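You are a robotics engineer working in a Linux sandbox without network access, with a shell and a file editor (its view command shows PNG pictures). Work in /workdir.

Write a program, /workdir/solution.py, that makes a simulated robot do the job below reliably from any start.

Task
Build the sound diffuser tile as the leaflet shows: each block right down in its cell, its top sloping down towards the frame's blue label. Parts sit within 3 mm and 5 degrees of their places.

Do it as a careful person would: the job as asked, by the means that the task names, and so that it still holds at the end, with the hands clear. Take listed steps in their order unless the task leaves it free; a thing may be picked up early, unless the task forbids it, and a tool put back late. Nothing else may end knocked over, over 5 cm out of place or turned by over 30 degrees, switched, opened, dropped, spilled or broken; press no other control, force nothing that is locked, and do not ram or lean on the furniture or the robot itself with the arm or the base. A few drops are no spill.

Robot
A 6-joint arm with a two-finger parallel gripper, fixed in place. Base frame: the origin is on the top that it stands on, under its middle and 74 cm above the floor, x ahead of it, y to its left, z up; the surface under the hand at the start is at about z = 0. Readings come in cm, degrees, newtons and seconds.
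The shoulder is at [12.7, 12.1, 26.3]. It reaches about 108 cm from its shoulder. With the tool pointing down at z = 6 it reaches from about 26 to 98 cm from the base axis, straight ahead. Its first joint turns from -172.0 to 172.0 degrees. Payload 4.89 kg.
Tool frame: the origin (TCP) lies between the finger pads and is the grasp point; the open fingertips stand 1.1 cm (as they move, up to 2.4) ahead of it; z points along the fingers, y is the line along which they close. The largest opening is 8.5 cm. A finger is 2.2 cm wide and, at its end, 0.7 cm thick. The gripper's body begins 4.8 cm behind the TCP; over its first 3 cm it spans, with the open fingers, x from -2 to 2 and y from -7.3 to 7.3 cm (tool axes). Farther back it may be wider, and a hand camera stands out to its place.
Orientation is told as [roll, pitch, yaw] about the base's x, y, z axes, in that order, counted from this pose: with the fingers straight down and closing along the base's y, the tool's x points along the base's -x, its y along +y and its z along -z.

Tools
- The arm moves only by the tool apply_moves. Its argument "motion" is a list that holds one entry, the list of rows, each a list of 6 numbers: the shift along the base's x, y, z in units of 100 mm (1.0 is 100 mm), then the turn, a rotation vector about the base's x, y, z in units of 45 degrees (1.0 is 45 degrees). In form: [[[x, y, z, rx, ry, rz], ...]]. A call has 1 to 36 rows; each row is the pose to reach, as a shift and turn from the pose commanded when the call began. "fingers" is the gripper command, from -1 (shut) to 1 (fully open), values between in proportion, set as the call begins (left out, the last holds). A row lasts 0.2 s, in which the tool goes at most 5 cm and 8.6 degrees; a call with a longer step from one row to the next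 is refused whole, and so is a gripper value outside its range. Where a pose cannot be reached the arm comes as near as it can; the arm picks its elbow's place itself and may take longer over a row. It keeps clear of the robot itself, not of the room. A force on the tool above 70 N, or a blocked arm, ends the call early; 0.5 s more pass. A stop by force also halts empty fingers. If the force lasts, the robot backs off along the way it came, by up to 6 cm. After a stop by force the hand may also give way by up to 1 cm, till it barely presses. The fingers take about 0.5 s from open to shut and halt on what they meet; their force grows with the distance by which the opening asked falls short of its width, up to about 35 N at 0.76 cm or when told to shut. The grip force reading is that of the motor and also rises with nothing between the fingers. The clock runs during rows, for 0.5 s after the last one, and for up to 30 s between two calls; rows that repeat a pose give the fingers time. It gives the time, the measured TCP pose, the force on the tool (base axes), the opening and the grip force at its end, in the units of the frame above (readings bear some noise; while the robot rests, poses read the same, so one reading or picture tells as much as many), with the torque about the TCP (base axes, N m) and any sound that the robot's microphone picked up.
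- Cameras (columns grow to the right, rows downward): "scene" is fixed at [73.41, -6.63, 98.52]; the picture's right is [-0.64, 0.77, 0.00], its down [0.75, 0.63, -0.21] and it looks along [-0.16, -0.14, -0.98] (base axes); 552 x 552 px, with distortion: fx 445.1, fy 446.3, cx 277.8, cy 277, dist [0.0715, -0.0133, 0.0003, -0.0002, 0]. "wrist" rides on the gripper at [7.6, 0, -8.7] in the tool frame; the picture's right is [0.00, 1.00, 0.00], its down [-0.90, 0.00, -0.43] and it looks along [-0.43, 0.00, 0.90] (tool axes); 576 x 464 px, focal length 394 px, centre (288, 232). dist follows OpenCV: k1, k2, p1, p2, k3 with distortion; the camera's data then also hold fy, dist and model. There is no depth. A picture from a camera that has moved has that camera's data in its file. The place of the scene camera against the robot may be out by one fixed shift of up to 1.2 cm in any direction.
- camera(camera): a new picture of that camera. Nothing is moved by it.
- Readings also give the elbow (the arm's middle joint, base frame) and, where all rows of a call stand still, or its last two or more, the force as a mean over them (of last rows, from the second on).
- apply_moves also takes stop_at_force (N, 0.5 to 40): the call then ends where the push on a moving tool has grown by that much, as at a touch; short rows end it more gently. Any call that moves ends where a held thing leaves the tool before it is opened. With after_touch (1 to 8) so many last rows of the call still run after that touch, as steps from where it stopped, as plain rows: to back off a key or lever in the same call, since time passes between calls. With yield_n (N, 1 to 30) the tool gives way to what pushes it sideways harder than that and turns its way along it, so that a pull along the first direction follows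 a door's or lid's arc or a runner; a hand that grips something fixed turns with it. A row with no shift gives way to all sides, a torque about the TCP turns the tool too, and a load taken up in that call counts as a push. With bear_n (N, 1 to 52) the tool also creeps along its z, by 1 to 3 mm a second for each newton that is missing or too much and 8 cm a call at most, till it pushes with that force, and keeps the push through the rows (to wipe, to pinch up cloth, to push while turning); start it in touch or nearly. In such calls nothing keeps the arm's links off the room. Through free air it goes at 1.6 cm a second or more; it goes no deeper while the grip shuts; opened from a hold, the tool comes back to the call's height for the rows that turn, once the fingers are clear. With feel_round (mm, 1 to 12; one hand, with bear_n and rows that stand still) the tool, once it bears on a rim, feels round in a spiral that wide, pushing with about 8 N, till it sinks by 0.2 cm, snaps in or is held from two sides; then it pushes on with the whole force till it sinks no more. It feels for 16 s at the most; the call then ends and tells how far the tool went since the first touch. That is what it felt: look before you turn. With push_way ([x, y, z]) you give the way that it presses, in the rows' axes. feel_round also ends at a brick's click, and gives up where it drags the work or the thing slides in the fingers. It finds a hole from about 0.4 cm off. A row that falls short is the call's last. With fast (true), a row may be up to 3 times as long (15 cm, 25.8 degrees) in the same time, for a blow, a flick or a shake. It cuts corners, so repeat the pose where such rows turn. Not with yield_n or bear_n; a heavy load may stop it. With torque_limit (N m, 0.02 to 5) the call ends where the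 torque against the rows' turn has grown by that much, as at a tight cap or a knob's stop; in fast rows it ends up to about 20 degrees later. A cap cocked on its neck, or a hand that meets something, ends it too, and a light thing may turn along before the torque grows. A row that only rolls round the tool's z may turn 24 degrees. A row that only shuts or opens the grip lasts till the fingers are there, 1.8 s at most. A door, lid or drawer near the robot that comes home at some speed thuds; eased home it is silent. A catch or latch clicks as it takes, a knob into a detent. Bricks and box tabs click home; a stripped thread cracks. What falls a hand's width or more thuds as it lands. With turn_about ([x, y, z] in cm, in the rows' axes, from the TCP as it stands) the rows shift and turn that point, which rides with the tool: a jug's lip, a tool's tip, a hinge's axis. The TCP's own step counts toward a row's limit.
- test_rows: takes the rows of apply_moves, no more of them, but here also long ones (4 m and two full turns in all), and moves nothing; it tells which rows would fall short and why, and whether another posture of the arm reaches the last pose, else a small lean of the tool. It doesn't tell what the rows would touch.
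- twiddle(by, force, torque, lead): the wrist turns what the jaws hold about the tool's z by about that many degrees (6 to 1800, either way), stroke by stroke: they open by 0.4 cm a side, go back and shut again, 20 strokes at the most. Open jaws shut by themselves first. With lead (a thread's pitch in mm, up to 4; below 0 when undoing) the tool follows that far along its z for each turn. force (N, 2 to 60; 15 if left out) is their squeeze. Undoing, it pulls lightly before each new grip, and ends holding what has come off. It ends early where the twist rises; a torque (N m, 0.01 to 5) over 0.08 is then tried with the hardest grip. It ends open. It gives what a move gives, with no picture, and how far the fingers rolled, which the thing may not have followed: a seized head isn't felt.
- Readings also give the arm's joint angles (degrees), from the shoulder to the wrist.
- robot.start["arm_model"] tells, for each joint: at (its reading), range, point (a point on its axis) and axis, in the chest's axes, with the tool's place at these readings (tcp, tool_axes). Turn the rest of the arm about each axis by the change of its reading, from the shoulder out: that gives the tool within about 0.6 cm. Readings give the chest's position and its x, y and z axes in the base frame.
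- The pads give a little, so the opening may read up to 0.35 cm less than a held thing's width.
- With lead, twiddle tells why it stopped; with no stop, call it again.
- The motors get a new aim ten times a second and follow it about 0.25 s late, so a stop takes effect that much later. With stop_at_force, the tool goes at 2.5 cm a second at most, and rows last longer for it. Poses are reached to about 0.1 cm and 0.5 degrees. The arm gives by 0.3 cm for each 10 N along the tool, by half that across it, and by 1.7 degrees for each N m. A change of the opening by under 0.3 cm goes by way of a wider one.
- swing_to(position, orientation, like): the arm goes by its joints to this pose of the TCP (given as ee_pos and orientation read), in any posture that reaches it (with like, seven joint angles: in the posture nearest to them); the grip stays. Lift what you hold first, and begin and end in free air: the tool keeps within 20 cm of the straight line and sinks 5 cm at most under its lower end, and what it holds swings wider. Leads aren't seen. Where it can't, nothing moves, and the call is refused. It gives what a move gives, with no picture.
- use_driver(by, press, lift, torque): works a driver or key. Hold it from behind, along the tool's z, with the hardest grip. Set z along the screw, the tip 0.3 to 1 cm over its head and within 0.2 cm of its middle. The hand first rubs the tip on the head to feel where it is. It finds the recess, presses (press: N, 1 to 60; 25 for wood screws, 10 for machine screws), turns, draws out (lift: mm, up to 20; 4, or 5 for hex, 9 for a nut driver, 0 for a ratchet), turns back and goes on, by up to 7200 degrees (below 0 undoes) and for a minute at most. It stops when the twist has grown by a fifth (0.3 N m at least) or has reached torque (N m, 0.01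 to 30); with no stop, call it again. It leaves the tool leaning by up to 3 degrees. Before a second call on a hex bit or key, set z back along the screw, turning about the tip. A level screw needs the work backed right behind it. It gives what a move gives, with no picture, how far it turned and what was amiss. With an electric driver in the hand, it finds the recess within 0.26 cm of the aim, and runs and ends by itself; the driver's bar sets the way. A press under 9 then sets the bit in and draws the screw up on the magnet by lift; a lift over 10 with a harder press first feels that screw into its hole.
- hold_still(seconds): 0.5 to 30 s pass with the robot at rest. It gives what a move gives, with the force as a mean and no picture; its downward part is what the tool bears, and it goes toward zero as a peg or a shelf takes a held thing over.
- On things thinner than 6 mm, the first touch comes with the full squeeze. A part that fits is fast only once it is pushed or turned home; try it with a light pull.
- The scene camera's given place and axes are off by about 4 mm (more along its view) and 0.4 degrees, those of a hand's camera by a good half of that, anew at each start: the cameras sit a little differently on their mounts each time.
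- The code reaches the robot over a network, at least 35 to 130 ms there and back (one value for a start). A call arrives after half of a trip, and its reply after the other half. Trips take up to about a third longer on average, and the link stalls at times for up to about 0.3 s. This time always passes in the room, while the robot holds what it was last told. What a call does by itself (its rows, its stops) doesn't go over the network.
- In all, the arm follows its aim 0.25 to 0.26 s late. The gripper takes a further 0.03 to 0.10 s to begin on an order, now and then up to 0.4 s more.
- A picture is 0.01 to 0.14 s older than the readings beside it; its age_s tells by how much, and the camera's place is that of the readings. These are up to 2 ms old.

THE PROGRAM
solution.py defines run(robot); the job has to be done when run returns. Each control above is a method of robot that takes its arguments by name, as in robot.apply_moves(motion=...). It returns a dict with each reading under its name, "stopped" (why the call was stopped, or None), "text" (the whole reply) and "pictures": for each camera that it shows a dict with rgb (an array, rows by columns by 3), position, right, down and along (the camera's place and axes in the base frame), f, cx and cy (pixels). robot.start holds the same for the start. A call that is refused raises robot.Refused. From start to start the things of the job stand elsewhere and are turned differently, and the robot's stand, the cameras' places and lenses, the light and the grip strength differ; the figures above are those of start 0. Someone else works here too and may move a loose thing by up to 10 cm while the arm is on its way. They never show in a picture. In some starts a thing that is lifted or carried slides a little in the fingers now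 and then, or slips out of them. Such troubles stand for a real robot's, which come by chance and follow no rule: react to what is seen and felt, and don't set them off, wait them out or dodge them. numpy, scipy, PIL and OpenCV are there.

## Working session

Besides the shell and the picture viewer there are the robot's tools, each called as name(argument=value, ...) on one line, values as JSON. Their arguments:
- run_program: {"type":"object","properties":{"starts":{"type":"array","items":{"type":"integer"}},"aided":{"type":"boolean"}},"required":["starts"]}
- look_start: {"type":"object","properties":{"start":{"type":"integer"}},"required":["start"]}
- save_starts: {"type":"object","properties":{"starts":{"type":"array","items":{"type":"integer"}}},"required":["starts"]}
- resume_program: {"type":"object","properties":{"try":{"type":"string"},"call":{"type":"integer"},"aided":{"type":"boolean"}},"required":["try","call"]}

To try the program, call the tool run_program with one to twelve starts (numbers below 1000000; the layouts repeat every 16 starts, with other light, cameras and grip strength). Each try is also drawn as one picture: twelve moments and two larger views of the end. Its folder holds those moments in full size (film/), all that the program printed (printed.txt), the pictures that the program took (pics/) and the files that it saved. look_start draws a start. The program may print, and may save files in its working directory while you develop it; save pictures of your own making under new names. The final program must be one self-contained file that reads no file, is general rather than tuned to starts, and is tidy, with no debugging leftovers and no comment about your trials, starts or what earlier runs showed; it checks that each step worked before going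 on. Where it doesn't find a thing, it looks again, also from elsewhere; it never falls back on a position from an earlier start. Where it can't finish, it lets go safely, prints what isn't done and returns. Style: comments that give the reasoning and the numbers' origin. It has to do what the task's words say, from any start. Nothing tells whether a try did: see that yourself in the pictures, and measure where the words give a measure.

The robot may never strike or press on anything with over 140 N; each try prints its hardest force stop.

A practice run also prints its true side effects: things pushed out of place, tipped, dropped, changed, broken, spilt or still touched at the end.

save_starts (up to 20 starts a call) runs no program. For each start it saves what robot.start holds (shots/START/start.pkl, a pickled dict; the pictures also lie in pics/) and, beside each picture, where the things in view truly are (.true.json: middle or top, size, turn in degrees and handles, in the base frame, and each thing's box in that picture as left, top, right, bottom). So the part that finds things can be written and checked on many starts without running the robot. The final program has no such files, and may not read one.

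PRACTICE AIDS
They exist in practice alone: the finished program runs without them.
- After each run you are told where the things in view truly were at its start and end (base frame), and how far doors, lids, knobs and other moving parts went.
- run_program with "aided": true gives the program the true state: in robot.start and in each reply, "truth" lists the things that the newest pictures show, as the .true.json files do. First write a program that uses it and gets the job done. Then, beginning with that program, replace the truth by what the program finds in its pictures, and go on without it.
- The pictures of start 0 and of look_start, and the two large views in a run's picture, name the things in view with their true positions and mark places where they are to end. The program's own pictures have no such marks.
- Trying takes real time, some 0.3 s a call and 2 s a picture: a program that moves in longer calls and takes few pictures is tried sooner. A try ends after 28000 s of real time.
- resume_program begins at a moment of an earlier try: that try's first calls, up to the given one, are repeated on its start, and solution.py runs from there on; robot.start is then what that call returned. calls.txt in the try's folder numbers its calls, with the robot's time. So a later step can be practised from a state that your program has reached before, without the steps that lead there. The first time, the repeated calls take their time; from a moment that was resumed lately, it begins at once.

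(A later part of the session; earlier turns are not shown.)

```bash
cd /workdir && cat src/a_geometry.py src/b_robot.py src/d_arm.py
```

```text
"""Builds the sound diffuser tile that the leaflet shows.

The robot finds the leaflet, reads its map, finds the frame and the blocks, and pulls the frame
clear of the leaflet's riser if the hand has no room there. Then it sets the blocks in, in the
leaflet's order (short to tall, which also leaves the fingers room above the neighbours).
Each block is looked at before it is gripped, in the fingers, and in its cell. Whenever a step
doesn't work, the robot backs away, looks over the whole bench and plans anew.

Lengths are in cm, angles in degrees, forces in N; a pose is a 4 x 4 matrix in the base frame.
"""
import itertools
from collections import namedtuple
from functools import lru_cache

import cv2
import numpy as np
from scipy.spatial.transform import Rotation

# ---------------------------------------------------------------------------------------------
# Sizes of the things, measured in close pictures of the hand camera.

# A block's origin is the middle of its foot; its top slopes down towards its own -y.
# The kinds are listed in the order of the leaflet's steps.
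HEIGHT = {"yellow": 3.65, "teal": 6.15, "white": 8.65, "red": 11.15}  # at the top's middle
SIDE = 4.46
RISE = 0.87  # from the top's middle to its high edge

# The frame's origin is the middle of its underside; its label lies on its own -y wall.
COLUMNS, ROWS = 4, 3
PITCH, CELL, WALL = 4.87, 4.62, 1.16
RIM, DIVIDER, FLOOR = 2.6, 2.52, 1.1  # heights of the outer wall, the dividers and the cells' floor
FRAME_X, FRAME_Y = 10.78, 8.35  # half of its length and width
LABEL_X, LABEL_WIDTH = 5.95, 0.9

# The leaflet's origin is on the bench under the middle of the sheet's lower edge; y runs back.
SHEET_FOOT, SHEET_LEAN = 7.2, np.radians(60)
MAP_MIDDLE, MAP_PITCH = (12.6, 6.3), 3.0  # the "from above" map, along and up the sheet

UP = np.array([0.0, 0.0, 1.0])
RANDOM = np.random.default_rng(0)  # for the searches and for varying a plan that has failed


class Setback(Exception):
    """A step did not work; the robot looks again and plans anew."""


# ---------------------------------------------------------------------------------------------
# Geometry. Every solid is convex and has eight corners in the order of box().

FACES = np.array([(0, 3, 2, 1), (4, 5, 6, 7), (0, 1, 5, 4), (1, 2, 6, 5), (2, 3, 7, 6), (3, 0, 4, 7)])
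EDGES = np.array([(0, 1), (1, 2), (2, 3), (3, 0), (4, 5), (5, 6), (6, 7), (7, 4),
                  (0, 4), (1, 5), (2, 6), (3, 7)])
# +1 where a face runs along an edge, -1 where it runs against it.
FACE_EDGES = np.array([[((a, b) in ring) - ((b, a) in ring) for a, b in EDGES]
                       for ring in (list(zip(face, np.roll(face, -1))) for face in FACES)])


def pose(shift=(0, 0, 0), turn=(0, 0, 0)):
    """One pose or many, from shifts and rotation vectors."""
    shift, turn = np.broadcast_arrays(np.asarray(shift, float), np.asarray(turn, float))
    result = np.zeros(shift.shape[:-1] + (4, 4))
    turns = Rotation.from_rotvec(turn.reshape(-1, 3).copy(), degrees=True).as_matrix()
    result[..., :3, :3] = turns.reshape(shift.shape[:-1] + (3, 3))
    result[..., :3, 3] = shift
    result[..., 3, 3] = 1
    return result


def pose_of_axes(position, x, y, z):
    result = pose(position)
    result[:3, :3] = Rotation.from_matrix(np.column_stack([x, y, z])).as_matrix()
    return result


def flat_pose(x, y, yaw):
    """One pose or many on the bench."""
    x, y, yaw = np.broadcast_arrays(x, y, yaw)
    return pose(np.stack([x, y, 0 * x], -1), yaw[..., None] * UP)


def inverse(where):
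    return np.linalg.inv(where)


def put(where, points):
    """Points given in a pose's own axes, in the base frame."""
    return np.asarray(points) @ np.swapaxes(where[..., :3, :3], -1, -2) + where[..., None, :3, 3]


def turn_of(where):
    return Rotation.from_matrix(where[..., :3, :3]).as_rotvec(degrees=True)


def yaw_of(where):
    return np.degrees(np.arctan2(where[1, 0], where[0, 0]))


def angle_between(a, b):
    return np.linalg.norm(turn_of(a @ inverse(b)))


def gap_between(a, b):
    return np.linalg.norm(a[:3, 3] - b[:3, 3])


def raised(where, height):
    return pose(np.multiply.outer(height, UP)) @ where


def varied(where, change, pivot):
    """The pose after a change (shift, turn) that is told in the axes of the pose `pivot`."""
    return pivot @ pose(change[..., :3], change[..., 3:]) @ inverse(pivot) @ where


def between(start, end, shares):
    """One pose or many on the straight way from one pose to another."""
    poses = pose(turn=np.multiply.outer(shares, turn_of(end @ inverse(start)))) @ start
    poses[..., :3, 3] = start[:3, 3] + np.multiply.outer(shares, (end - start)[:3, 3])
    return poses


def unit(vectors):
    return vectors / np.maximum(np.linalg.norm(vectors, axis=-1, keepdims=True), 1e-9)


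def lattice(*axes):
    """Rows with every combination of the given values."""
    return np.stack(np.meshgrid(*axes, indexing="ij"), -1).reshape(-1, len(axes))


def box(x, y, z):
    """The corners of the box with these three spans."""
    ring = ((x[0], y[0]), (x[1], y[0]), (x[1], y[1]), (x[0], y[1]))
    return np.array([(a, b, c) for c in z for a, b in ring], float)


def planes(solid):
    """Outward normals and offsets of a solid's faces."""
    corner = solid[FACES]
    normals = unit(np.cross(corner[:, 2] - corner[:, 0], corner[:, 3] - corner[:, 1]))
    return normals, (normals * corner[:, 0]).sum(1)


def distance_to(solid, points):
    """Below zero inside the solid; outside it never more than the true distance."""
    normals, offsets = planes(solid)
    return (points @ normals.T - offsets).max(-1)


def hides(solid, points, eye, margin):
    """Which points' lines of sight pass through the solid, grown by the margin."""
    normals, offsets = planes(solid)
    a, b = points @ normals.T - offsets - margin, eye @ normals.T - offsets - margin
    crossing = a / np.where(a == b, 1e-9, a - b)
    enters = np.where(a > 0, np.where(b > 0, 2, crossing), 0).max(1)
    leaves = np.where((a <= 0) & (b > 0), crossing, 1).min(1)
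    return enters < leaves


def skin(solid, spacing):
    """Points spread over a solid's faces."""
    points = []
    for a, b, c, d in solid[FACES]:
        s, t = (np.linspace(0, 1, int(np.linalg.norm(side) / spacing) + 2) for side in (b - a, d - a))
        s, t = lattice(s, t).T[..., None]
        points.append((a * (1 - s) + b * s) * (1 - t) + (d * (1 - s) + c * s) * t)
    return np.unique(np.concatenate(points).round(3), axis=0)


def along_lines(starts, ends, spacing=0.4, end_gap=0.4):
    """Points on straight edges, short of their corners, each with its edge's direction."""
    points, directions = [], []
    for a, b in zip(starts, ends):
        length = np.linalg.norm(b - a)
        steps = np.linspace(end_gap, length - end_gap, int((length - 2 * end_gap) / spacing) + 2)
        points.append(a + steps[:, None] * unit(b - a))
        directions.append(np.tile(unit(b - a), (len(steps), 1)))
    return np.concatenate(points), np.concatenate(directions)


# ---------------------------------------------------------------------------------------------
# The things.

@lru_cache
def block_shape(kind):
    shape = box((-SIDE / 2, SIDE / 2), (-SIDE / 2, SIDE / 2), (0, HEIGHT[kind]))
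    shape[4:, 2] += RISE * np.sign(shape[4:, 1])
    return shape


@lru_cache
def resting_poses(kind):
    """The block lying on each of its faces with its middle over the origin; upright comes first."""
    shape, poses = block_shape(kind), []
    for normal in planes(shape)[0]:
        lying = pose(turn=Rotation.align_vectors([-UP], [normal])[0].as_rotvec(degrees=True))
        corners = put(lying, shape)
        poses.append(pose(-np.r_[corners.mean(0)[:2], corners[:, 2].min()]) @ lying)
    return poses


def quarter_turns(where):
    """The poses of a block that differ from this one only by the way it slopes."""
    return where @ pose(turn=np.outer((0, 90, 180, 270), UP))


def cell_pose(cell):
    """Where a block belongs in the frame. Cells are (row, column) as on the leaflet's map."""
    row, column = cell
    return pose(((column - (COLUMNS - 1) / 2) * PITCH, ((ROWS - 1) / 2 - row) * PITCH, FLOOR))


def on_sheet(along, up):
    """A point of the sheet, in the leaflet's axes."""
    return np.array([along, up * np.cos(SHEET_LEAN), SHEET_FOOT + up * np.sin(SHEET_LEAN)])


def on_map(cell):
    """Where the sheet shows that cell."""
    x, y = cell_pose(cell)[:2, 3] * MAP_PITCH / PITCH + MAP_MIDDLE
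    return x, y


CELLS = list(itertools.product(range(ROWS), range(COLUMNS)))
FRAME_SHAPE = box((-FRAME_X, FRAME_X), (-FRAME_Y, FRAME_Y), (0, RIM))
# The riser juts 1.2 cm out from under the 42 x 30 cm sheet, which may stand 2 degrees askew on it
# (0.8 cm at its ends). The wall is about 19 cm behind the sheet's foot.
RISER_SHAPE = box((-22.5, 22.5), (-2.0, 20), (0, SHEET_FOOT))
SHEET_SHAPE = box((-21, 21), (0, 20), (SHEET_FOOT, on_sheet(0, 30.5)[2]))
SHEET_SHAPE[4:6, 1] = on_sheet(0, 30.5)[1]
WALL_SHAPE = box((-200, 200), (17, 60), (0, 200))
# Other jobs' leaflets stand along the same wall, from about 55 cm to either side.
NEIGHBOUR_SHAPES = [box(x, (-3, 20), (0, 35)) for x in ((-200, -53), (53, 200))]


class Block:
    """A block as the robot believes it to lie."""

    def __init__(self, kind, where, views=()):
        self.kind, self.pose = kind, where
        self.views = list(views)  # the pictures that show it where it is now

    @property
    def solid(self):
        return put(self.pose, block_shape(self.kind))

    @property
    def middle(self):
        return self.solid.mean(0)


# ---------------------------------------------------------------------------------------------
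# The robot's shape and kinematics. Link lengths are those of robot.start["arm_model"].

SHOULDER = np.array([6.0, 0.0, 26.3])
UPPER_ARM, FOREARM, WRIST_LINK, TOOL_LENGTH = 42.5, 39.2, 10.0, 24.2
UPPER_ARM_ASIDE, FOREARM_ASIDE, WRIST_ASIDE = 13.8, 0.7, 13.4  # from the first joint's axis
# The joints' ranges, less a few degrees. The elbow stays bent and the wrist off its singularities.
JOINT_LOW = np.array([-165, -90, 14, -60, 20, -171])
JOINT_HIGH = np.array([165, 108, 161, 268, 160, 171])
# The robot's own stand, as the scene camera shows it: a plate with a post on one corner.
PLATE = box((-13.3, 14.3), (-22, 12.5), (0, 10.1))
POST, POST_RADIUS = np.array([-9.5, -17.3]), 3.4  # with the 0.8 cm that the arm refuses to enter

# From the robot's description; the shapes of the fingers are read off the hand camera's picture.
TOOL_DOWN = np.diag([-1.0, 1.0, -1.0, 1.0])
CAMERA_ON_TOOL = pose((7.57, 0, -8.655), (0, -25.5, 0)) @ pose(turn=(0, 0, 90))
FULL_OPENING = 8.5


def fingertip(opening):
    """How far the tips stand ahead of the TCP: each finger swings on a link of 5.75 cm."""
    return np.sqrt(5.75 ** 2 - (opening / 2 - 0.57) ** 2) - 3.3


def finger_solids(opening):
    """Pad, knuckle and linkage of both fingers, in the tool's axes."""
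    tip, inner = fingertip(opening), opening / 2
    pad = box((-1.1, 1.1), (inner, inner + 0.8), (tip - 3.8, tip))
    pad[2:4, 1] += 0.7
    knuckle = box((-1.5, 1.5), (inner, inner + 3.1), (tip - 5.6, tip - 3.6))
    knuckle[6:8, 1] -= 1.4
    linkage = box((-2, 2), (0, max(inner + 3.1, 6.6)), (-9.5, tip - 5.6))
    linkage[4:6, 2] = -6.3
    return [put(pose(turn=(0, 0, turn)), part) for part in (pad, knuckle, linkage) for turn in (0, 180)]


@lru_cache
def hand_points(opening):
    """Points on the fingers, the gripper's body, the camera and its bracket."""
    rest = [box((-3.8, 3.8), (-4.2, 4.2), (-14, -6.3)), box((3.8, 7.5), (-1.5, 1.5), (-14, -9)),
            put(CAMERA_ON_TOOL, box((-2.4, 2.4), (-2.4, 2.4), (-2.8, 0.5)))]
    return np.concatenate([skin(solid, 1.0) for solid in finger_solids(opening)]
                          + [skin(solid, 1.6) for solid in rest])


def arm_shape(tools):
    """Joint angles (NaN beyond reach) for many tool poses, and balls that fill the arm's links."""
    x, z = tools[:, :3, 0], tools[:, :3, 2]
    wrist = tools[:, :3, 3] - TOOL_LENGTH * z - SHOULDER

    def dot(a, b):
        return (a * b).sum(-1, keepdims=True)

    with np.errstate(invalid="ignore"):
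        swing = (np.arctan2(wrist[:, 1:2], wrist[:, :1])
                 - np.arcsin(WRIST_ASIDE / np.linalg.norm(wrist[:, :2], axis=1, keepdims=True)))
        ahead = np.hstack([np.cos(swing), np.sin(swing), 0 * swing])
        left = np.cross(UP, ahead)
        pitch = np.arctan2(-dot(z, ahead), -z[:, 2:])
        link = ahead * np.cos(pitch) - UP * np.sin(pitch)
        reach = wrist - WRIST_LINK * link - WRIST_ASIDE * left
        bend = np.arccos((dot(reach, reach) - UPPER_ARM ** 2 - FOREARM ** 2) / (2 * UPPER_ARM * FOREARM))
    lean = (np.arctan2(dot(reach, ahead), reach[:, 2:])
            - np.arctan2(FOREARM * np.sin(bend), UPPER_ARM + FOREARM * np.cos(bend)))
    roll = np.arctan2(dot(np.cross(x, link), z), -dot(link, x))
    joints = np.degrees(np.hstack([swing, lean, bend, lean + bend - pitch,
                                   np.arccos(dot(z, left).clip(-1, 1)), roll]))

    elbow = UPPER_ARM * (ahead * np.sin(lean) + UP * np.cos(lean))
    fore = unit(reach - elbow)
    # From, to, radius and number of balls: upper arm, forearm, its two housings, wrist and flange.
    links = ((UPPER_ARM_ASIDE * left, elbow + UPPER_ARM_ASIDE * left, 6.5, 9),
             (elbow + FOREARM_ASIDE * left, reach + FOREARM_ASIDE * left, 4.2, 12),
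             (elbow, elbow + 10 * fore, 5.2, 3),
             (reach - 5.5 * fore - 2.3 * left, reach + 2.2 * fore - left, 4.6, 3),
             (reach + 2.0 * left, reach + WRIST_ASIDE * left, 5.2, 4),
             (wrist - WRIST_LINK * link, wrist, 5.2, 3),
             (wrist - 2.0 * z, wrist + 10 * z, 5.0, 4))
    balls = np.concatenate([a[:, None] + np.linspace(0, 1, count)[:, None] * (b - a)[:, None]
                            for a, b, _, count in links], axis=1)
    radii = np.concatenate([[radius] * count for _, _, radius, count in links])
    return joints, balls + SHOULDER, radii


def tools_at(joints):
    """The tool's poses at rows of joint angles."""
    swing, lean, bend, wrist, side, roll = np.radians(joints).T[..., None]
    ahead = np.hstack([np.cos(swing), np.sin(swing), 0 * swing])
    left = np.cross(UP, ahead)

    def tipped(angle):
        return ahead * np.sin(angle) + UP * np.cos(angle)

    link = tipped(lean + bend - wrist + np.pi / 2)
    z = np.cross(left, link) * np.sin(side) + left * np.cos(side)
    x = np.cross(link, z) * np.sin(roll) - link * np.cos(roll)
    tools = pose(SHOULDER + UPPER_ARM * tipped(lean) + FOREARM * tipped(lean + bend) + WRIST_LINK * link
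                 + WRIST_ASIDE * left + TOOL_LENGTH * z)
    tools[:, :3, :3] = np.stack([x, np.cross(z, x), z], -1)
    return tools


def reachable(tools, spare=0):
    """Which tool poses keep all joints within range, with so many degrees to spare."""
    joints = arm_shape(tools)[0]
    return ((joints > JOINT_LOW + spare) & (joints < JOINT_HIGH - spare)).all(1)


def straight(start, end, step=3.0):
    """Poses along the straight way, without its start; a row may go 5 cm and 8.6 degrees."""
    count = int(max(gap_between(start, end) / step, angle_between(start, end) / 8)) + 1
    return between(start, end, np.linspace(0, 1, count + 1)[1:])


def by_joints(start, end):
    """The way on which all joints turn evenly, so that none is wound past its limit. It is cut into
    steps of 3.5 cm or 7.5 degrees, a little under what a row may go."""
    first, last = arm_shape(np.array([start, end]))[0]
    fine = tools_at(np.linspace(first, last, 800))
    rows = np.maximum(np.linalg.norm(np.diff(fine[:, :3, 3], axis=0), axis=1) / 3.5,
                      np.linalg.norm(turn_of(fine[1:] @ inverse(fine[:-1])), axis=1) / 7.5).cumsum()
    return fine[1 + np.searchsorted(rows, np.linspace(0, rows[-1], int(rows[-1]) + 2)[1:]).clip(0, 798)]


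# ---------------------------------------------------------------------------------------------
# Driving the robot.

class Arm:
    """Moves the tool by poses in the base frame, and keeps the last readings."""

    def __init__(self, robot):
        self.robot = robot
        self.cameras = {"scene": Camera(0.9), "wrist": Camera(0.3)}  # their places' errors, as described
        self._read(robot.start)
        self.squeezing = False
        # Rows count from the pose last commanded, which no reading gives. After a push it lies some
        # millimetres off the measured one, so it is taken as a running mean of readings in free air.
        self.aim, self.readings = self.tool, 1

    def _read(self, reply):
        turn = Rotation.from_euler("xyz", reply["orientation"], degrees=True).as_rotvec(degrees=True)
        self.tool = pose(reply["ee_pos"], turn) @ TOOL_DOWN
        self.opening = reply["gripper_width"]
        self.force = np.array(reply.get("mean force", reply["contact_force"]))

    def follow(self, path, opening=None, **options):
        """Runs the tool through these poses and lets it settle. False if it didn't get there."""
        path = np.array([*path, path[-1]])
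        if opening is not None:
            options["fingers"] = float(np.clip(2 * opening / FULL_OPENING - 1, -1, 1))
            self.squeezing = opening == 0
        # Twenty rows turn by under 180 degrees, so their rotation vectors stay unambiguous.
        for part in np.array_split(path, (len(path) + 19) // 20):
            rows = np.hstack([(part - self.aim)[:, :3, 3] / 10, turn_of(part @ inverse(self.aim)) / 45])
            try:
                reply = self.robot.apply_moves(motion=[rows.tolist()], **options)
            except self.robot.Refused as refusal:
                print(f"A move was refused: {refusal}")
                return False
            self._read(reply)
            self.aim = part[-1]
            # A push ends wherever it ends. Otherwise the arm gives by far less than a centimetre.
            if reply["stopped"] or "bear_n" in options or gap_between(self.tool, self.aim) > 1.2:
                self.aim, self.readings = self.tool, 0
                return False
        if np.linalg.norm(self.force) < 2:  # no more than noise and a block's weight
            self.readings += 1
            self.aim = between(self.aim, self.tool, 1 / self.readings)
        return True

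    def go(self, goal, step=3.0, **options):
        return self.follow(straight(self.aim, goal, step), **options)

    def grip(self, opening):
        self.follow([self.aim], opening)

    def look(self, name="wrist"):
        picture = self.robot.camera(camera=name)["pictures"][name]
        return View(picture, self.cameras[name], self.tool, self.opening, name == "wrist")
```

```bash
cd /workdir && sed -n 1,270p src/c_vision.py
```

```text
# ---------------------------------------------------------------------------------------------
# Pictures.

def ramp(value, no, yes):
    """A soft threshold: 0 at `no`, 1 at `yes`."""
    return np.clip((value - no) / (yes - no), 0, 1)


def sample(image, pixels, border=cv2.BORDER_CONSTANT):
    """The image's values at pixel positions of any array shape. OpenCV wants them in short rows."""
    flat = pixels.reshape(-1, 2).astype(np.float32).clip(-9999, 9999)
    padded = np.pad(flat, ((0, 1024 - len(flat) % 1024), (0, 0))).reshape(-1, 1024, 2)
    values = cv2.remap(image, padded, None, cv2.INTER_LINEAR, borderMode=border)
    return values.reshape((-1,) + image.shape[2:])[:len(flat)].reshape(pixels.shape[:-1] + image.shape[2:])


class Camera:
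    """What is learnt about a camera: how it truly sits, and what colour the bench has in it."""

    def __init__(self, shift):
        self.spread = np.array([shift] * 3 + [0.4] * 3)  # how far its given pose may be off, as described
        self.error = np.zeros(6)
        self.wood = None


class View:
    """One picture, undistorted, with its pose and a map of each colour that the job knows."""

    def __init__(self, picture, camera, tool, opening, on_hand):
        self.camera, self.on_hand = camera, on_hand
        self.given = pose_of_axes(picture["position"], picture["right"], picture["down"], picture["along"])
        self.tool = self.given @ inverse(CAMERA_ON_TOOL) if on_hand else tool
        # OpenCV counts from the first pixel's middle, the camera's data from its corner.
        self.lens = np.array([[picture["f"], 0, picture["cx"] - 0.5],
                              [0, picture.get("fy", picture["f"]), picture["cy"] - 0.5], [0, 0, 1]])
        image = np.asarray(picture["rgb"], np.float32)
        if picture.get("dist") is not None:
            image = cv2.undistort(image, self.lens, np.asarray(picture["dist"], float))
        self.image = cv2.GaussianBlur(image, (0, 0), 0.7)  # takes the grain off but keeps the edges
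        self.open = self._unhidden(opening) * (image.max(2) > 0)
        self.colour = {name: share * self.open for name, share in self._colours().items()}

    def _unhidden(self, opening):
        """One where the robot doesn't stand in the camera's way. It is drawn over 2 cm too thick in
        the scene camera's picture, whose place may be off by that much."""
        if self.on_hand:
            hidden = self.outline(put(self.tool, np.array(finger_solids(opening))), 5)
        else:
            hidden = np.zeros(self.image.shape[:2], np.uint8)
            _, balls, radii = arm_shape(self.tool[None])
            hand = put(self.tool, hand_points(round(opening))[::5])
            centres, radii = np.vstack([balls[0], hand]), np.r_[radii + 2.5, np.full(len(hand), 2.2)]
            depths = put(inverse(self.given), centres)[:, 2]
            for pixel, radius, depth in zip(self.project(centres), radii, depths):
                if depth > radius:
                    cv2.circle(hidden, tuple(int(p) for p in pixel), int(radius * self.lens[0, 0] / depth), 1, -1)
        hidden[:3] = hidden[-3:] = hidden[:, :3] = hidden[:, -3:] = 1
        return (1 - hidden).astype(np.float32)

    def _colours(self):
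        """Colours are judged by log ratios against the bench's wood, so that light and cast drop out.
        Each limit lies in the gap between the ratios that the paints have in light and in shade."""
        logs = np.log(self.image + 4)
        tone = np.dstack([logs[..., 0] - logs[..., 1], logs[..., 1] - logs[..., 2], logs[..., 1]])
        woody = (abs(tone[..., 0] - 0.3) < 0.22) & (abs(tone[..., 1] - 0.55) < 0.25) & (tone[..., 2] > 4.1)
        if self.camera.wood is None or woody.mean() > 0.3:
            self.camera.wood = np.median(tone[woody], 0) if woody.any() else np.array([0.27, 0.45, 4.85])
        red, warm, light = np.moveaxis((tone - self.camera.wood).astype(np.float32), 2, 0)
        # Wood, white and black lie on one line of these ratios; teal and red lie to either side.
        aside = red - 0.55 * np.minimum(warm, 0.15)
        # Shade is lit by the wood around it and so looks warmer.
        warmth = warm + 0.2 * light
        plain = ramp(abs(aside), 0.24, 0.14)
        blue = ramp(warm, -0.62, -0.78)
        return {"yellow": ramp(warmth, 0.17, 0.33) * ramp(abs(red - 0.1), 0.35, 0.25) * ramp(light, -1.9, -1.5),
                "teal": ramp(aside, -0.16, -0.3) * ramp(warm, -0.62, -0.5) * ramp(light, -2.4, -2.0),
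                "white": ramp(warmth, -0.09, -0.19) * plain * ramp(light, -1.45, -1.1) * (1 - blue),
                "red": ramp(aside, 0.18, 0.32) * ramp(warmth, 0.25, 0.1),
                "blue": blue,
                "paper": ramp(warm, -0.23, -0.28) * plain * ramp(light, -0.7, -0.4) * (1 - blue),
                "dark": ramp(light, -0.85, -1.2) * ramp(warmth, -0.2, -0.35) * ramp(abs(aside), 0.3, 0.2) * (1 - blue),
                "wood": ramp(abs(warmth), 0.22, 0.14) * plain * ramp(light, -1.2, -0.8)}

    def blank(self, solid):
        """Leaves out the pixels of a thing that has since been taken away."""
        rest = 1 - self.outline([solid], 2)
        for image in (self.open, *self.colour.values()):
            image *= rest

    def share(self, colours):
        """The map of pixels that have any of these colours, or with "not" in front, none of them."""
        share = np.max([self.colour[name] for name in colours.split() if name != "not"], 0)
        return self.open - share if colours.startswith("not") else share

    def pose(self, error=None):
        error = self.camera.error if error is None else error
        return self.given @ pose(error[:3], error[3:])

    def project(self, points, error=None):
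        """Pixels of points; those behind the camera land far outside the picture."""
        camera = self.pose(error)
        local = (points - camera[:3, 3]) @ (camera[:3, :3] @ self.lens.T)
        return np.where(local[..., 2:] > 0.5, local[..., :2] / np.maximum(local[..., 2:], 0.5), -5000)

    def outline(self, solids, grown=0):
        """A mask of the pixels that these solids cover."""
        mask = np.zeros(self.image.shape[:2], np.uint8)
        for solid in solids:
            pixels = self.project(solid)
            if pixels.min() <= -5000 and len(solid) == 8:
                pixels = self.project(skin(solid, 3.0))
            pixels = pixels[pixels.min(1) > -5000]
            if len(pixels) > 2:
                cv2.fillConvexPoly(mask, cv2.convexHull(pixels.clip(-9999, 9999).round().astype(np.int32)), 1)
        return cv2.dilate(mask, np.ones((2 * grown + 1,) * 2, np.uint8))

    def nearest_edges(self, pixels, normals, reach, darkening):
        """How far along each normal the likeliest edge lies, and its contrast per pixel. Where an
        edge is said to be darkening, only steps from light to dark count."""
        steps = np.arange(-reach - 2, reach + 3)
        line = pixels[:, None] + steps[:, None] * normals[:, None]
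        sideways = normals[:, None, ::-1] * (1, -1)
        profile = sum(sample(self.image, line + side * sideways, cv2.BORDER_REPLICATE) for side in (-1.5, 0, 1.5)) / 3
        slope = (profile[:, 2:] - profile[:, :-2]) / 2
        fall = np.maximum(-slope.sum(2), 0) / np.sqrt(3)
        contrast = np.where(darkening[:, None], fall, np.linalg.norm(slope, axis=2))
        before, here, after = contrast[:, :-2], contrast[:, 1:-1], contrast[:, 2:]
        merit = np.where((here >= before) & (here > after), here * np.exp(-0.5 * (steps[2:-2] / reach) ** 2), 0)
        best = np.arange(len(pixels)), merit.argmax(1)
        before, here, after = before[best], here[best], after[best]
        within_pixel = 0.5 * (before - after) / np.minimum(before - 2 * here + after, -1e-6)
        return steps[2:-2][best[1]] + within_pixel, np.where(merit[best] > 0, here, 0)


# ---------------------------------------------------------------------------------------------
# Fitting shapes to pictures: by colours for a wide search, then by edges for the last half millimetre.

# A spread tells how far a pose may be off: three shifts and three turns. A fit's reaches tell how many
# pixels from its shape it seeks edges, round by round.
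ON_BENCH = np.array([1, 1, 0, 0, 0, 1])  # the ways in which a thing that rests on the bench can differ
# A fit's quality is about 0.85 on a block in plain view and up to 0.6 on glare or paper. The more
# reason there is to expect a block, and the less of it can be seen, the less is asked.
GOOD_FIT = 0.82  # no other way of lying needs to be tried
LIKELY_FIT = 0.76  # a block, wherever it is found
FAIR_FIT = 0.66  # a block that is known to be missing
POOR_FIT = 0.6  # a block at the place where it should be
HIDDEN_FIT = 0.45  # a block between the fingers


def climb(score, where, pivot, spread, rounds=7, count=150):
    """The best-scoring pose near the given one, by random trials that close in on it."""
    mean, spread = np.zeros(6), np.asarray(spread, float)
    for _ in range(rounds):
        trials = mean + RANDOM.normal(size=(count, 6)) * spread
        trials[0] = mean
        scores = score(varied(where, trials, pivot))
        best = trials[np.argsort(-scores)[:count // 8]]
        mean, spread = best.mean(0), 0.75 * best.std(0) + 0.3 * spread
    return varied(where, best[0], pivot), scores.max()


def agreement(views, marks, poses):
    """For each pose and view, how well marks (point, colour) agree with it: -1 to 1, 0 if unseen."""
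    total = np.zeros((len(poses), len(views)))
    for colour in {colour for _, colour in marks}:
        points = put(poses, [point for point, its in marks if its == colour])
        for k, view in enumerate(views):
            total[:, k] += sample(2 * view.share(colour) - view.open, view.project(points)).sum(1)
    return total / len(marks)


def find_marks(views, marks, anchor, colour):
    """The flat pose that fits the marks best. Poses are tried that put the anchor, a point of the
    thing, on a patch of its rare colour."""
    seeds = []
    for view in views:
        pixels = np.argwhere(view.share(colour) > 0.6)[:, ::-1]
        camera = view.pose()
        rays = np.c_[pixels, np.ones(len(pixels))] @ inverse(view.lens).T @ camera[:3, :3].T
        rays = rays[rays[:, 2] < -0.2]
        seeds.append(camera[:2, 3] + rays[:, :2] / rays[:, 2:] * (anchor[2] - camera[2, 3]))
    seeds = np.unique(np.round(np.concatenate(seeds)), axis=0)
    if not len(seeds):
        return None, 0
    seeds = RANDOM.permutation(seeds)[:1200]  # one per cm2 of colour, and no more than memory allows
    yaws = np.arange(0, 360, 6.0)
    poses = (flat_pose(seeds[:, :1], seeds[:, 1:], yaws) @ pose((-anchor[0], -anchor[1], 0))).reshape(-1, 4, 4)

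    def score(trials):
        return agreement(views, marks, trials).sum(1)

    tops = poses[np.argsort(-score(poses))[:6]]
    where, _ = max((climb(score, top, top @ pose(anchor), ON_BENCH * (0.8, 0.8, 0, 0, 0, 4)) for top in tops),
                   key=lambda result: result[1])
    return where, agreement(views, marks, where[None]).max()


def fit_edges(views, edges, where, pivot, spread, visible, reaches=(4, 3, 2, 2), calibrate=False):
    """Moves a shape till its edges lie on those of the pictures (Gauss-Newton, with the spread as a
    prior). Gives the pose and the share of the visible edge points that found an edge. With
    calibrate, the camera's error is fitted too."""
    points, directions, darkening = edges
    camera = views[0].camera
    prior = np.r_[np.zeros(6), np.zeros(6) if calibrate else camera.error]
    scale = np.r_[spread, camera.spread * calibrate]
    state, free = np.r_[np.zeros(6), camera.error], np.flatnonzero(scale)

    def misses(trial):
        world = put(varied(where, trial[:6], pivot), points)
        return np.concatenate([(view.project(world[chosen], trial[6:]) * normals).sum(1) - offsets
                               for view, chosen, normals, offsets in found])

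    for reach in reaches:
        now, found, expected = varied(where, state[:6], pivot), [], 0
        world = put(now, points)
        for view in views:
            pixels = view.project(world, state[6:])
            chosen = np.flatnonzero((sample(view.open, pixels) > 0.99) & visible(view, now, world))
            ahead = view.project(put(now, points[chosen] + 0.1 * directions[chosen]), state[6:])
            normals = unit(ahead - pixels[chosen])[:, ::-1] * (1, -1)
            shifts, contrast = view.nearest_edges(pixels[chosen], normals, reach, darkening[chosen])
            clear = contrast > 2.5  # above the cameras' grain
            # Blur spreads a bright rim half a pixel into the dark beside it.
            offsets = (pixels[chosen] * normals).sum(1) + shifts - 0.5 * darkening[chosen]
            found.append((view, chosen[clear], normals[clear], offsets[clear]))
            expected += len(chosen)
        if expected < 20:  # under two edges' worth
            return where, 0.0
        for _ in range(3):
            miss = misses(state)
            slopes = np.column_stack([(misses(state + 1e-3 * np.eye(12)[k]) - miss) / 1e-3 for k in free])
            # Neighbouring points err alike, so each counts as good to 1 px only; strays fade out.
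            weights = 1 / (1 + (miss / (0.25 * reach)) ** 2)
            state[free] -= np.linalg.solve(slopes.T * weights @ slopes + np.diag(scale[free] ** -2.0),
                                           slopes.T @ (weights * miss) + (state - prior)[free] / scale[free] ** 2)
    if calibrate:
        camera.error = state[6:]
    # An edge is met within 0.8 px, or from close by within the 0.3 mm by which edges are rounded.
    slack = max(0.8, 0.03 * views[0].lens[0, 0] / np.linalg.norm(views[0].pose()[:3, 3] - world.mean(0)))
    return varied(where, state[:6], pivot), np.exp(-0.5 * (misses(state) / slack) ** 2).sum() / expected


def in_sight(view, points, solids, margin=0.2):
    """Which points none of the solids hides."""
    eye, seen = view.pose()[:3, 3], np.ones(len(points), bool)
    for solid in solids:
        seen &= ~hides(solid, points, eye, margin)
    return seen


@lru_cache
def block_edges(kind):
    shape = block_shape(kind)
    points, directions = along_lines(shape[EDGES[:, 0]], shape[EDGES[:, 1]])
    return points, directions, np.zeros(len(points), bool)


def freedom(kind, where):
    """How a fit may vary a block's pose: one that lies flat on the bench stays so."""
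    flat = np.sort(abs(put(where, block_shape(kind))[:, 2]))[3] < 0.05
    return np.array([0.3, 0.3, 0.3, 3, 3, 3]) * (ON_BENCH if flat else 1)


class BlockFit:
    """Compares a block with pictures, leaving out what other solids hide or might be taken for it."""

    def __init__(self, kind, views, near, solids, lookalikes):
        self.kind, self.views, self.solids, self.shape = kind, views, solids, block_shape(kind)
```

```bash
cd /workdir && sed -n 271,520p src/c_vision.py
```

```text
        self.counts, self.sums = [], []
        for view in views:
            eye = view.pose()[:3, 3]
            cloud = near + lattice(*[(-3, 0, 3)] * 3)
            fronts = [solid for solid in solids if hides(solid, cloud, eye, 0).any()
                      and np.linalg.norm(solid.mean(0) - eye) < np.linalg.norm(near - eye)]
            counts = view.open * (1 - view.outline(fronts + lookalikes, 1))
            self.counts.append(counts)
            self.sums.append(np.cumsum((2 * view.colour[kind] - 1) * counts, 1, dtype=np.float32))

    def cover(self, poses):
        """Pixels of the block's colour within its outline, less the others there. The sum over the
        outline's area is taken along its border (Green's theorem), for many poses at once."""
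        total, steps = 0, (np.arange(8)[:, None] + 0.5) / 8
        for view, sums in zip(self.views, self.sums):
            pixels = view.project(put(poses, self.shape))
            first, second = (pixels[:, FACES[:, k + 2]] - pixels[:, FACES[:, k]] for k in (0, 1))
            border = (first[..., 0] * second[..., 1] > first[..., 1] * second[..., 0]) @ FACE_EDGES
            a, b = pixels[:, EDGES[:, 0], None], pixels[:, EDGES[:, 1], None]
            means = sample(sums, a + steps * (b - a) - (0.5, 0), cv2.BORDER_REPLICATE).mean(2)
            total = total + (border * means * (b - a)[..., 0, 1]).sum(1) * (pixels.min((1, 2)) > -5000)
        return total

    def fill(self, where):
        """The share of the outline that has the block's colour, and the share that can be seen."""
        coloured = counted = 0.0
        seen = []
        for view, counts in zip(self.views, self.counts):
            inside = view.outline([put(where, self.shape)]) * counts
            coloured, counted = coloured + (inside * view.colour[self.kind]).sum(), counted + inside.sum()
            seen.append(sample(counts, view.project(put(where, skin(self.shape, 1.5)))).mean())
        return coloured / max(counted, 1), max(seen)

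    def on_edges(self, where, pivot, spread, reaches):
        def visible(view, now, points):
            return in_sight(view, points, self.solids) & in_sight(view, points, [put(now, self.shape)], -0.01)

        close = [view for view in self.views if view.on_hand] or self.views
        return fit_edges(close, block_edges(self.kind), where, pivot, spread, visible, reaches)

    def polish(self, where, pivot, spread, reaches=(4, 3, 2, 2)):
        """The pose that fits the edges, and a quality from 0 to 1."""
        where, support = self.on_edges(where, pivot, spread, reaches)
        # In shade, a pale block takes the colour of the wood; then its edges have to speak for it.
        return where, max((support + self.fill(where)[0]) / 2, 0.8 * support)

    def best_of(self, starts, spread, pivot=None, reaches=(4, 3, 2, 2)):
        """Of several starting poses, the one that fits best once it is polished, with its quality."""
        results = [self.polish(start, self.middle(start) if pivot is None else pivot, spread, reaches)
                   for start in starts]
        covers = self.cover(np.array([where for where, _ in results]))
        # A pose that leaves some of the colour outside its outline may still meet all its edges.
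        return results[np.argmax([quality for _, quality in results] + 0.5 * covers / max(abs(covers).max(), 1))]

    def middle(self, where):
        return pose(put(where, self.shape).mean(0))

    def _search(self, starts, spread):
        climbed = sorted((climb(self.cover, start, self.middle(start), spread) for start in starts),
                         key=lambda result: -result[1])
        return self.best_of([where for where, _ in climbed[:6]], spread, reaches=(6, 4, 3, 2, 2))

    def resting(self, near, faces):
        """The best pose on one of these faces. Each quarter turn gets its own trial, as they differ
        only by the slope."""
        starts, offsets = [], np.arange(-2, 2.1, 0.8)
        x, y, yaw = lattice(near[0] + offsets, near[1] + offsets, np.arange(0, 360, 10)).T
        for face in faces:
            poses = flat_pose(x, y, yaw) @ resting_poses(self.kind)[face]
            covers = self.cover(poses)
            quarters = (yaw - yaw[covers.argmax()] + 45) % 360 // 90
            starts += [poses[np.where(quarters == k, covers, -np.inf).argmax()] for k in range(4)]
        return self._search(starts, ON_BENCH * (0.5, 0.5, 0, 0, 0, 5))

    def leaning(self, near):
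        """The best pose of any kind, for a block that has come down on other things."""
        turns = Rotation.random(6000, RANDOM).as_rotvec(degrees=True)
        poses = pose(near + RANDOM.normal(size=turns.shape), turns) @ pose(-self.shape.mean(0))
        spread = np.array([0.8, 0.8, 0.8, 12, 12, 12])
        tops = poses[np.argsort(-self.cover(poses))[:12]]
        where, _ = max((climb(self.cover, top, self.middle(top), spread, 12) for top in tops), key=lambda r: r[1])
        # Poses that are alike but for the slope.
        alike = Rotation.create_group("O" if self.kind == "yellow" else "D4").as_rotvec(degrees=True)
        middle = self.shape.mean(0)
        where, quality = self._search(where @ pose(middle, alike) @ pose(-middle), spread / 2)
        points = put(where, skin(self.shape, 0.8))
        gap = min(distance_to(solid, points).min() for solid in self.solids)
        # It can neither float nor sink in, but for the depth of a cell: the frame counts as solid.
        return where, quality * (FLOOR - RIM < gap < 0.5 and points[:, 2].min() > -0.5)

    def or_leaning(self, found, near):
        """A pose and its quality, unless that is short of good and a leaning pose does clearly better.
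        It has to be clearly so, as the freer fit can mimic the other."""
        other = self.leaning(near) if found[1] < GOOD_FIT else found
        return other if other[1] > found[1] + 0.06 else found

    def any_pose(self, near):
        """Upright if that fits well, else lying, else leaning."""
        upright = self.resting(near, [0])
        lying = self.resting(near, range(1, 6)) if upright[1] < GOOD_FIT else upright
        return self.or_leaning(lying if lying[1] > upright[1] + 0.03 else upright, near)

    def in_fingers(self, where, tool):
        """The pose of a held block, and the share of its edges that is met; from so close, gloss spoils
        its colour. It may have slid by up to 3 cm, the length of the pads. Seen from one side, a swung
        block looks much like a shifted one, so what its weight doesn't explain counts against a pose."""
        pads, down = tool @ pose((0, 0, 1.2)), unit(-tool[2, :3] * (1, 0, 1))
        spread = np.array([0.3, 0.08, 0.3, 0.5, 3, 0.5])  # the pads fix one shift and two turns
        slides = RANDOM.normal(size=(150, 6)) * (0.2, 0, 0.1, 0, 4, 0)
        slides[:, :3] += np.outer(np.linspace(-0.6, 3, 150), down)
        fits = [self.on_edges(where, pads, spread, (4, 3, 2, 2))]
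        fits += [self.on_edges(start, pads, spread, (10, 6, 4, 2, 2)) for start in varied(where, slides, pads)]
        poses, supports = map(np.array, zip(*fits))
        changes = inverse(pads) @ poses @ inverse(where) @ pads
        slid = np.maximum(changes[:, :3, 3] @ down, 0)
        strayed = np.linalg.norm(changes[:, :3, 3] - np.outer(slid, down), axis=1)
        return fits[np.argmax(supports - 0.02 * slid - 0.3 * strayed - 0.015 * abs(turn_of(changes)[:, 1]))]


def bench_top(views, leaflet):
    """Points of the bench, a centimetre apart: the convex hull of the largest patch of wood
    between the wall and 62 cm in front of the leaflet, which is more than the bench is deep."""
    x, y = np.arange(-70, 71), np.arange(-62, 17)
    points = put(leaflet, lattice(x, y, [0]))
    wood = sum(sample(2 * view.colour["wood"] - view.open, view.project(points)) for view in views)
    wood = cv2.morphologyEx((wood > 0.3).astype(np.uint8).reshape(len(x), len(y)), cv2.MORPH_OPEN, np.ones((3, 3)))
    patches, _ = cv2.findContours(wood, cv2.RETR_EXTERNAL, cv2.CHAIN_APPROX_SIMPLE)
    if not patches:
        raise Setback("the bench can't be made out")
    return points[cv2.fillConvexPoly(0 * wood, cv2.convexHull(max(patches, key=cv2.contourArea)), 1).ravel() > 0]


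def find_clutter(views, top, known):
    """Boxes round whatever else stands on the bench: places where no view looks through to its wood.
    Their height is not known, so they are taken to be as tall as the tallest block."""
    points = top + 5 * UP  # shadows lie lower, and so do things that only the fingertips could meet
    hidden = seen = 0
    for view in views:
        counts = view.open * view.outline([top]) * (1 - view.outline(known, 4))
        hidden = hidden + sample(counts * (1 - view.colour["wood"]), view.project(points))
        seen = seen + sample(counts, view.project(points))
    apart = np.all([distance_to(solid, top + UP) > 2.5 for solid in known], 0)
    taken = top[apart & (hidden > np.maximum(0.8 * seen, 0.8)), :2]
    squares, hits = np.unique(taken // 3 * 3, axis=0, return_counts=True)
    return [box((x, x + 3), (y, y + 3), (0, 12)) for x, y in squares[hits > 1]]


def colour_spots(kind, views, points, known):
    """Those points, best first, around which the views agree on the kind's colour."""
    ball = np.vstack([np.eye(3), -np.eye(3)]) * 1.3  # fits inside even the shortest block
    shares, seen = [], []
    for view in views:
        counts = view.open * (1 - view.outline(known, 1))
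        pixels = view.project(points[:, None] + ball)
        shares.append(sample(view.colour[kind] * counts, pixels).mean(1))
        seen.append(sample(counts, pixels).mean(1))
    # One view alone can't tell how far off a patch of colour is.
    votes = np.sum(shares, 0) / np.maximum(np.sum(seen, 0), min(len(views), 2)) + 0.02 * np.sum(shares, 0)
    spots = []
    while len(spots) < 6 and votes.max() > 0.45:
        nearby = np.linalg.norm(points - points[votes.argmax()], axis=1)
        spots.append(points[(nearby < 3) & (votes > 0.9 * votes.max())].mean(0))
        votes[nearby < 4.5] = 0
    return spots


def find_leaflet(views):
    """Looks for what any such leaflet shows: a map of coloured cells in a brown border, on a sheet
    of white paper that stands on wood. Places are told along and up the sheet."""
    def ring(x, y):
        return [point for side in (-1, 1) for point in [*lattice([side * x], np.linspace(-y, y, 5)),
                                                        *lattice(np.linspace(-x, x, 6), [side * y])]]

    marks = [(on_map(cell) + offset, "yellow teal red dark")
             for cell in CELLS for offset in lattice((-0.7, 0.7), (-0.7, 0.7))]
    marks += [(MAP_MIDDLE + point, "not paper") for point in ring(6.3, 4.7)]
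    marks += [(MAP_MIDDLE + point, "paper") for point in ring(7.6, 5.75)]
    marks += [((0, 15) + point, "paper") for point in ring(20.3, 14.4)]
    marks += [((0, 15) + point, "not paper") for point in ring(21.8, 15.8)]
    marks = [(on_sheet(*point), colour) for point, colour in marks]
    return find_marks(views, marks, on_sheet(*MAP_MIDDLE), "yellow teal red")


def read_map(view, leaflet):
    """The kind of block for each cell that gets one, or None if a cell can't be made out. An empty cell
    and a white block are both printed grey: a quarter and three quarters as bright as the paper."""
    def mean(image, places):
        return sample(image, view.project(put(leaflet, [on_sheet(*place) for place in places]))).mean()

    plan, paper = {}, mean(view.image, MAP_MIDDLE + lattice((-7.6, 7.6), (-3, 0, 3)))
    for cell in CELLS:
        places = on_map(cell) + lattice((-0.4, 0, 0.4), (-0.4, 0, 0.4))
        shares = {kind: mean(view.colour[kind], places) for kind in ("yellow", "teal", "red")}
        grey = mean(view.open, places) - sum(shares.values())
        bright = ramp(mean(view.image, places) / paper, 0.35, 0.55)
        shares.update(white=grey * bright, empty=grey * (1 - bright))
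        best = max(shares, key=shares.get)
        if not shares[best] > 0.75:
            return None
        if best != "empty":
            plan[cell] = best
    return plan


def tile_marks(placed):
    """What the frame shows with these cells filled."""
    marks = [((along, -FRAME_Y + LABEL_WIDTH / 2, RIM), "blue") for along in np.linspace(-5.3, 5.3, 12)]
    marks += [((along, side * (FRAME_Y - WALL / 2), RIM), "wood") for along in (-9, -7, 7, 9) for side in (-1, 1)]
    marks += [((side * (FRAME_X - WALL / 2), along, RIM), "wood") for along in (-6, -2, 2, 6) for side in (-1, 1)]
    for cell in CELLS:
        height, colour = (HEIGHT[placed[cell]] - 0.5, placed[cell]) if cell in placed else (0.7, "dark")
        marks += [(point, colour) for point in put(cell_pose(cell), lattice((-0.9, 0.9), (-0.9, 0.9), (height,)))]
    return marks


def tile_agreement(views, frame, placed):
    return agreement(views, tile_marks(placed), frame[None]).max()


def fit_tile(views, frame, placed, solids, spread, reaches=(6, 4, 3, 2, 2), calibrate=False):
    """Fits the frame by the rims of its empty cells, its outline, its label and the blocks in it."""
    def ring(corners, **spacing):
        return along_lines(corners, np.roll(corners, -1, axis=0), **spacing)

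    rim = box((-CELL / 2, CELL / 2), (-CELL / 2, CELL / 2), (RIM - FLOOR,) * 2)[:4]
    label = box((-LABEL_X, LABEL_X), (-FRAME_Y, LABEL_WIDTH - FRAME_Y), (RIM,) * 2)[:4]
    parts = [ring(put(cell_pose(cell), rim), spacing=0.55, end_gap=0.6) for cell in CELLS if cell not in placed]
    rims = sum(len(points) for points, _ in parts)
    parts += [ring(FRAME_SHAPE[4:], spacing=0.6), ring(label, end_gap=0.25)]
    parts += [(put(cell_pose(cell), block_edges(kind)[0][::2]), block_edges(kind)[1][::2])
              for cell, kind in placed.items()]
    points, directions = (np.concatenate(column) for column in zip(*parts))
    on_rim = np.arange(len(points)) < rims
    above_rim = points[:, 2] > RIM - 0.01
    within_wall = (abs(points[:, :2]) < (FRAME_X - 1.5, FRAME_Y - 1.5)).all(1)
    points[on_rim & within_wall, 2] = DIVIDER

    def visible(view, now, world):
        own = [put(now @ cell_pose(cell), block_shape(kind)) for cell, kind in placed.items()]
        # Where a cell's wall shows as a thin strip, its upper and lower edges blur into one.
        pixels = view.project(world)
        normals = unit(view.project(put(now, points + 0.1 * directions)) - pixels)[:, ::-1] * (1, -1)
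        wall = ((view.project(world - (RIM - FLOOR) * UP) - pixels) * normals).sum(1)
        blurred = on_rim & (wall > 0) & (wall < 5)
        return above_rim & ~blurred & in_sight(view, world, solids) & in_sight(view, world, own, -0.01)

    return fit_edges(views, (points, directions, on_rim), frame, frame, spread, visible, reaches, calibrate)
```

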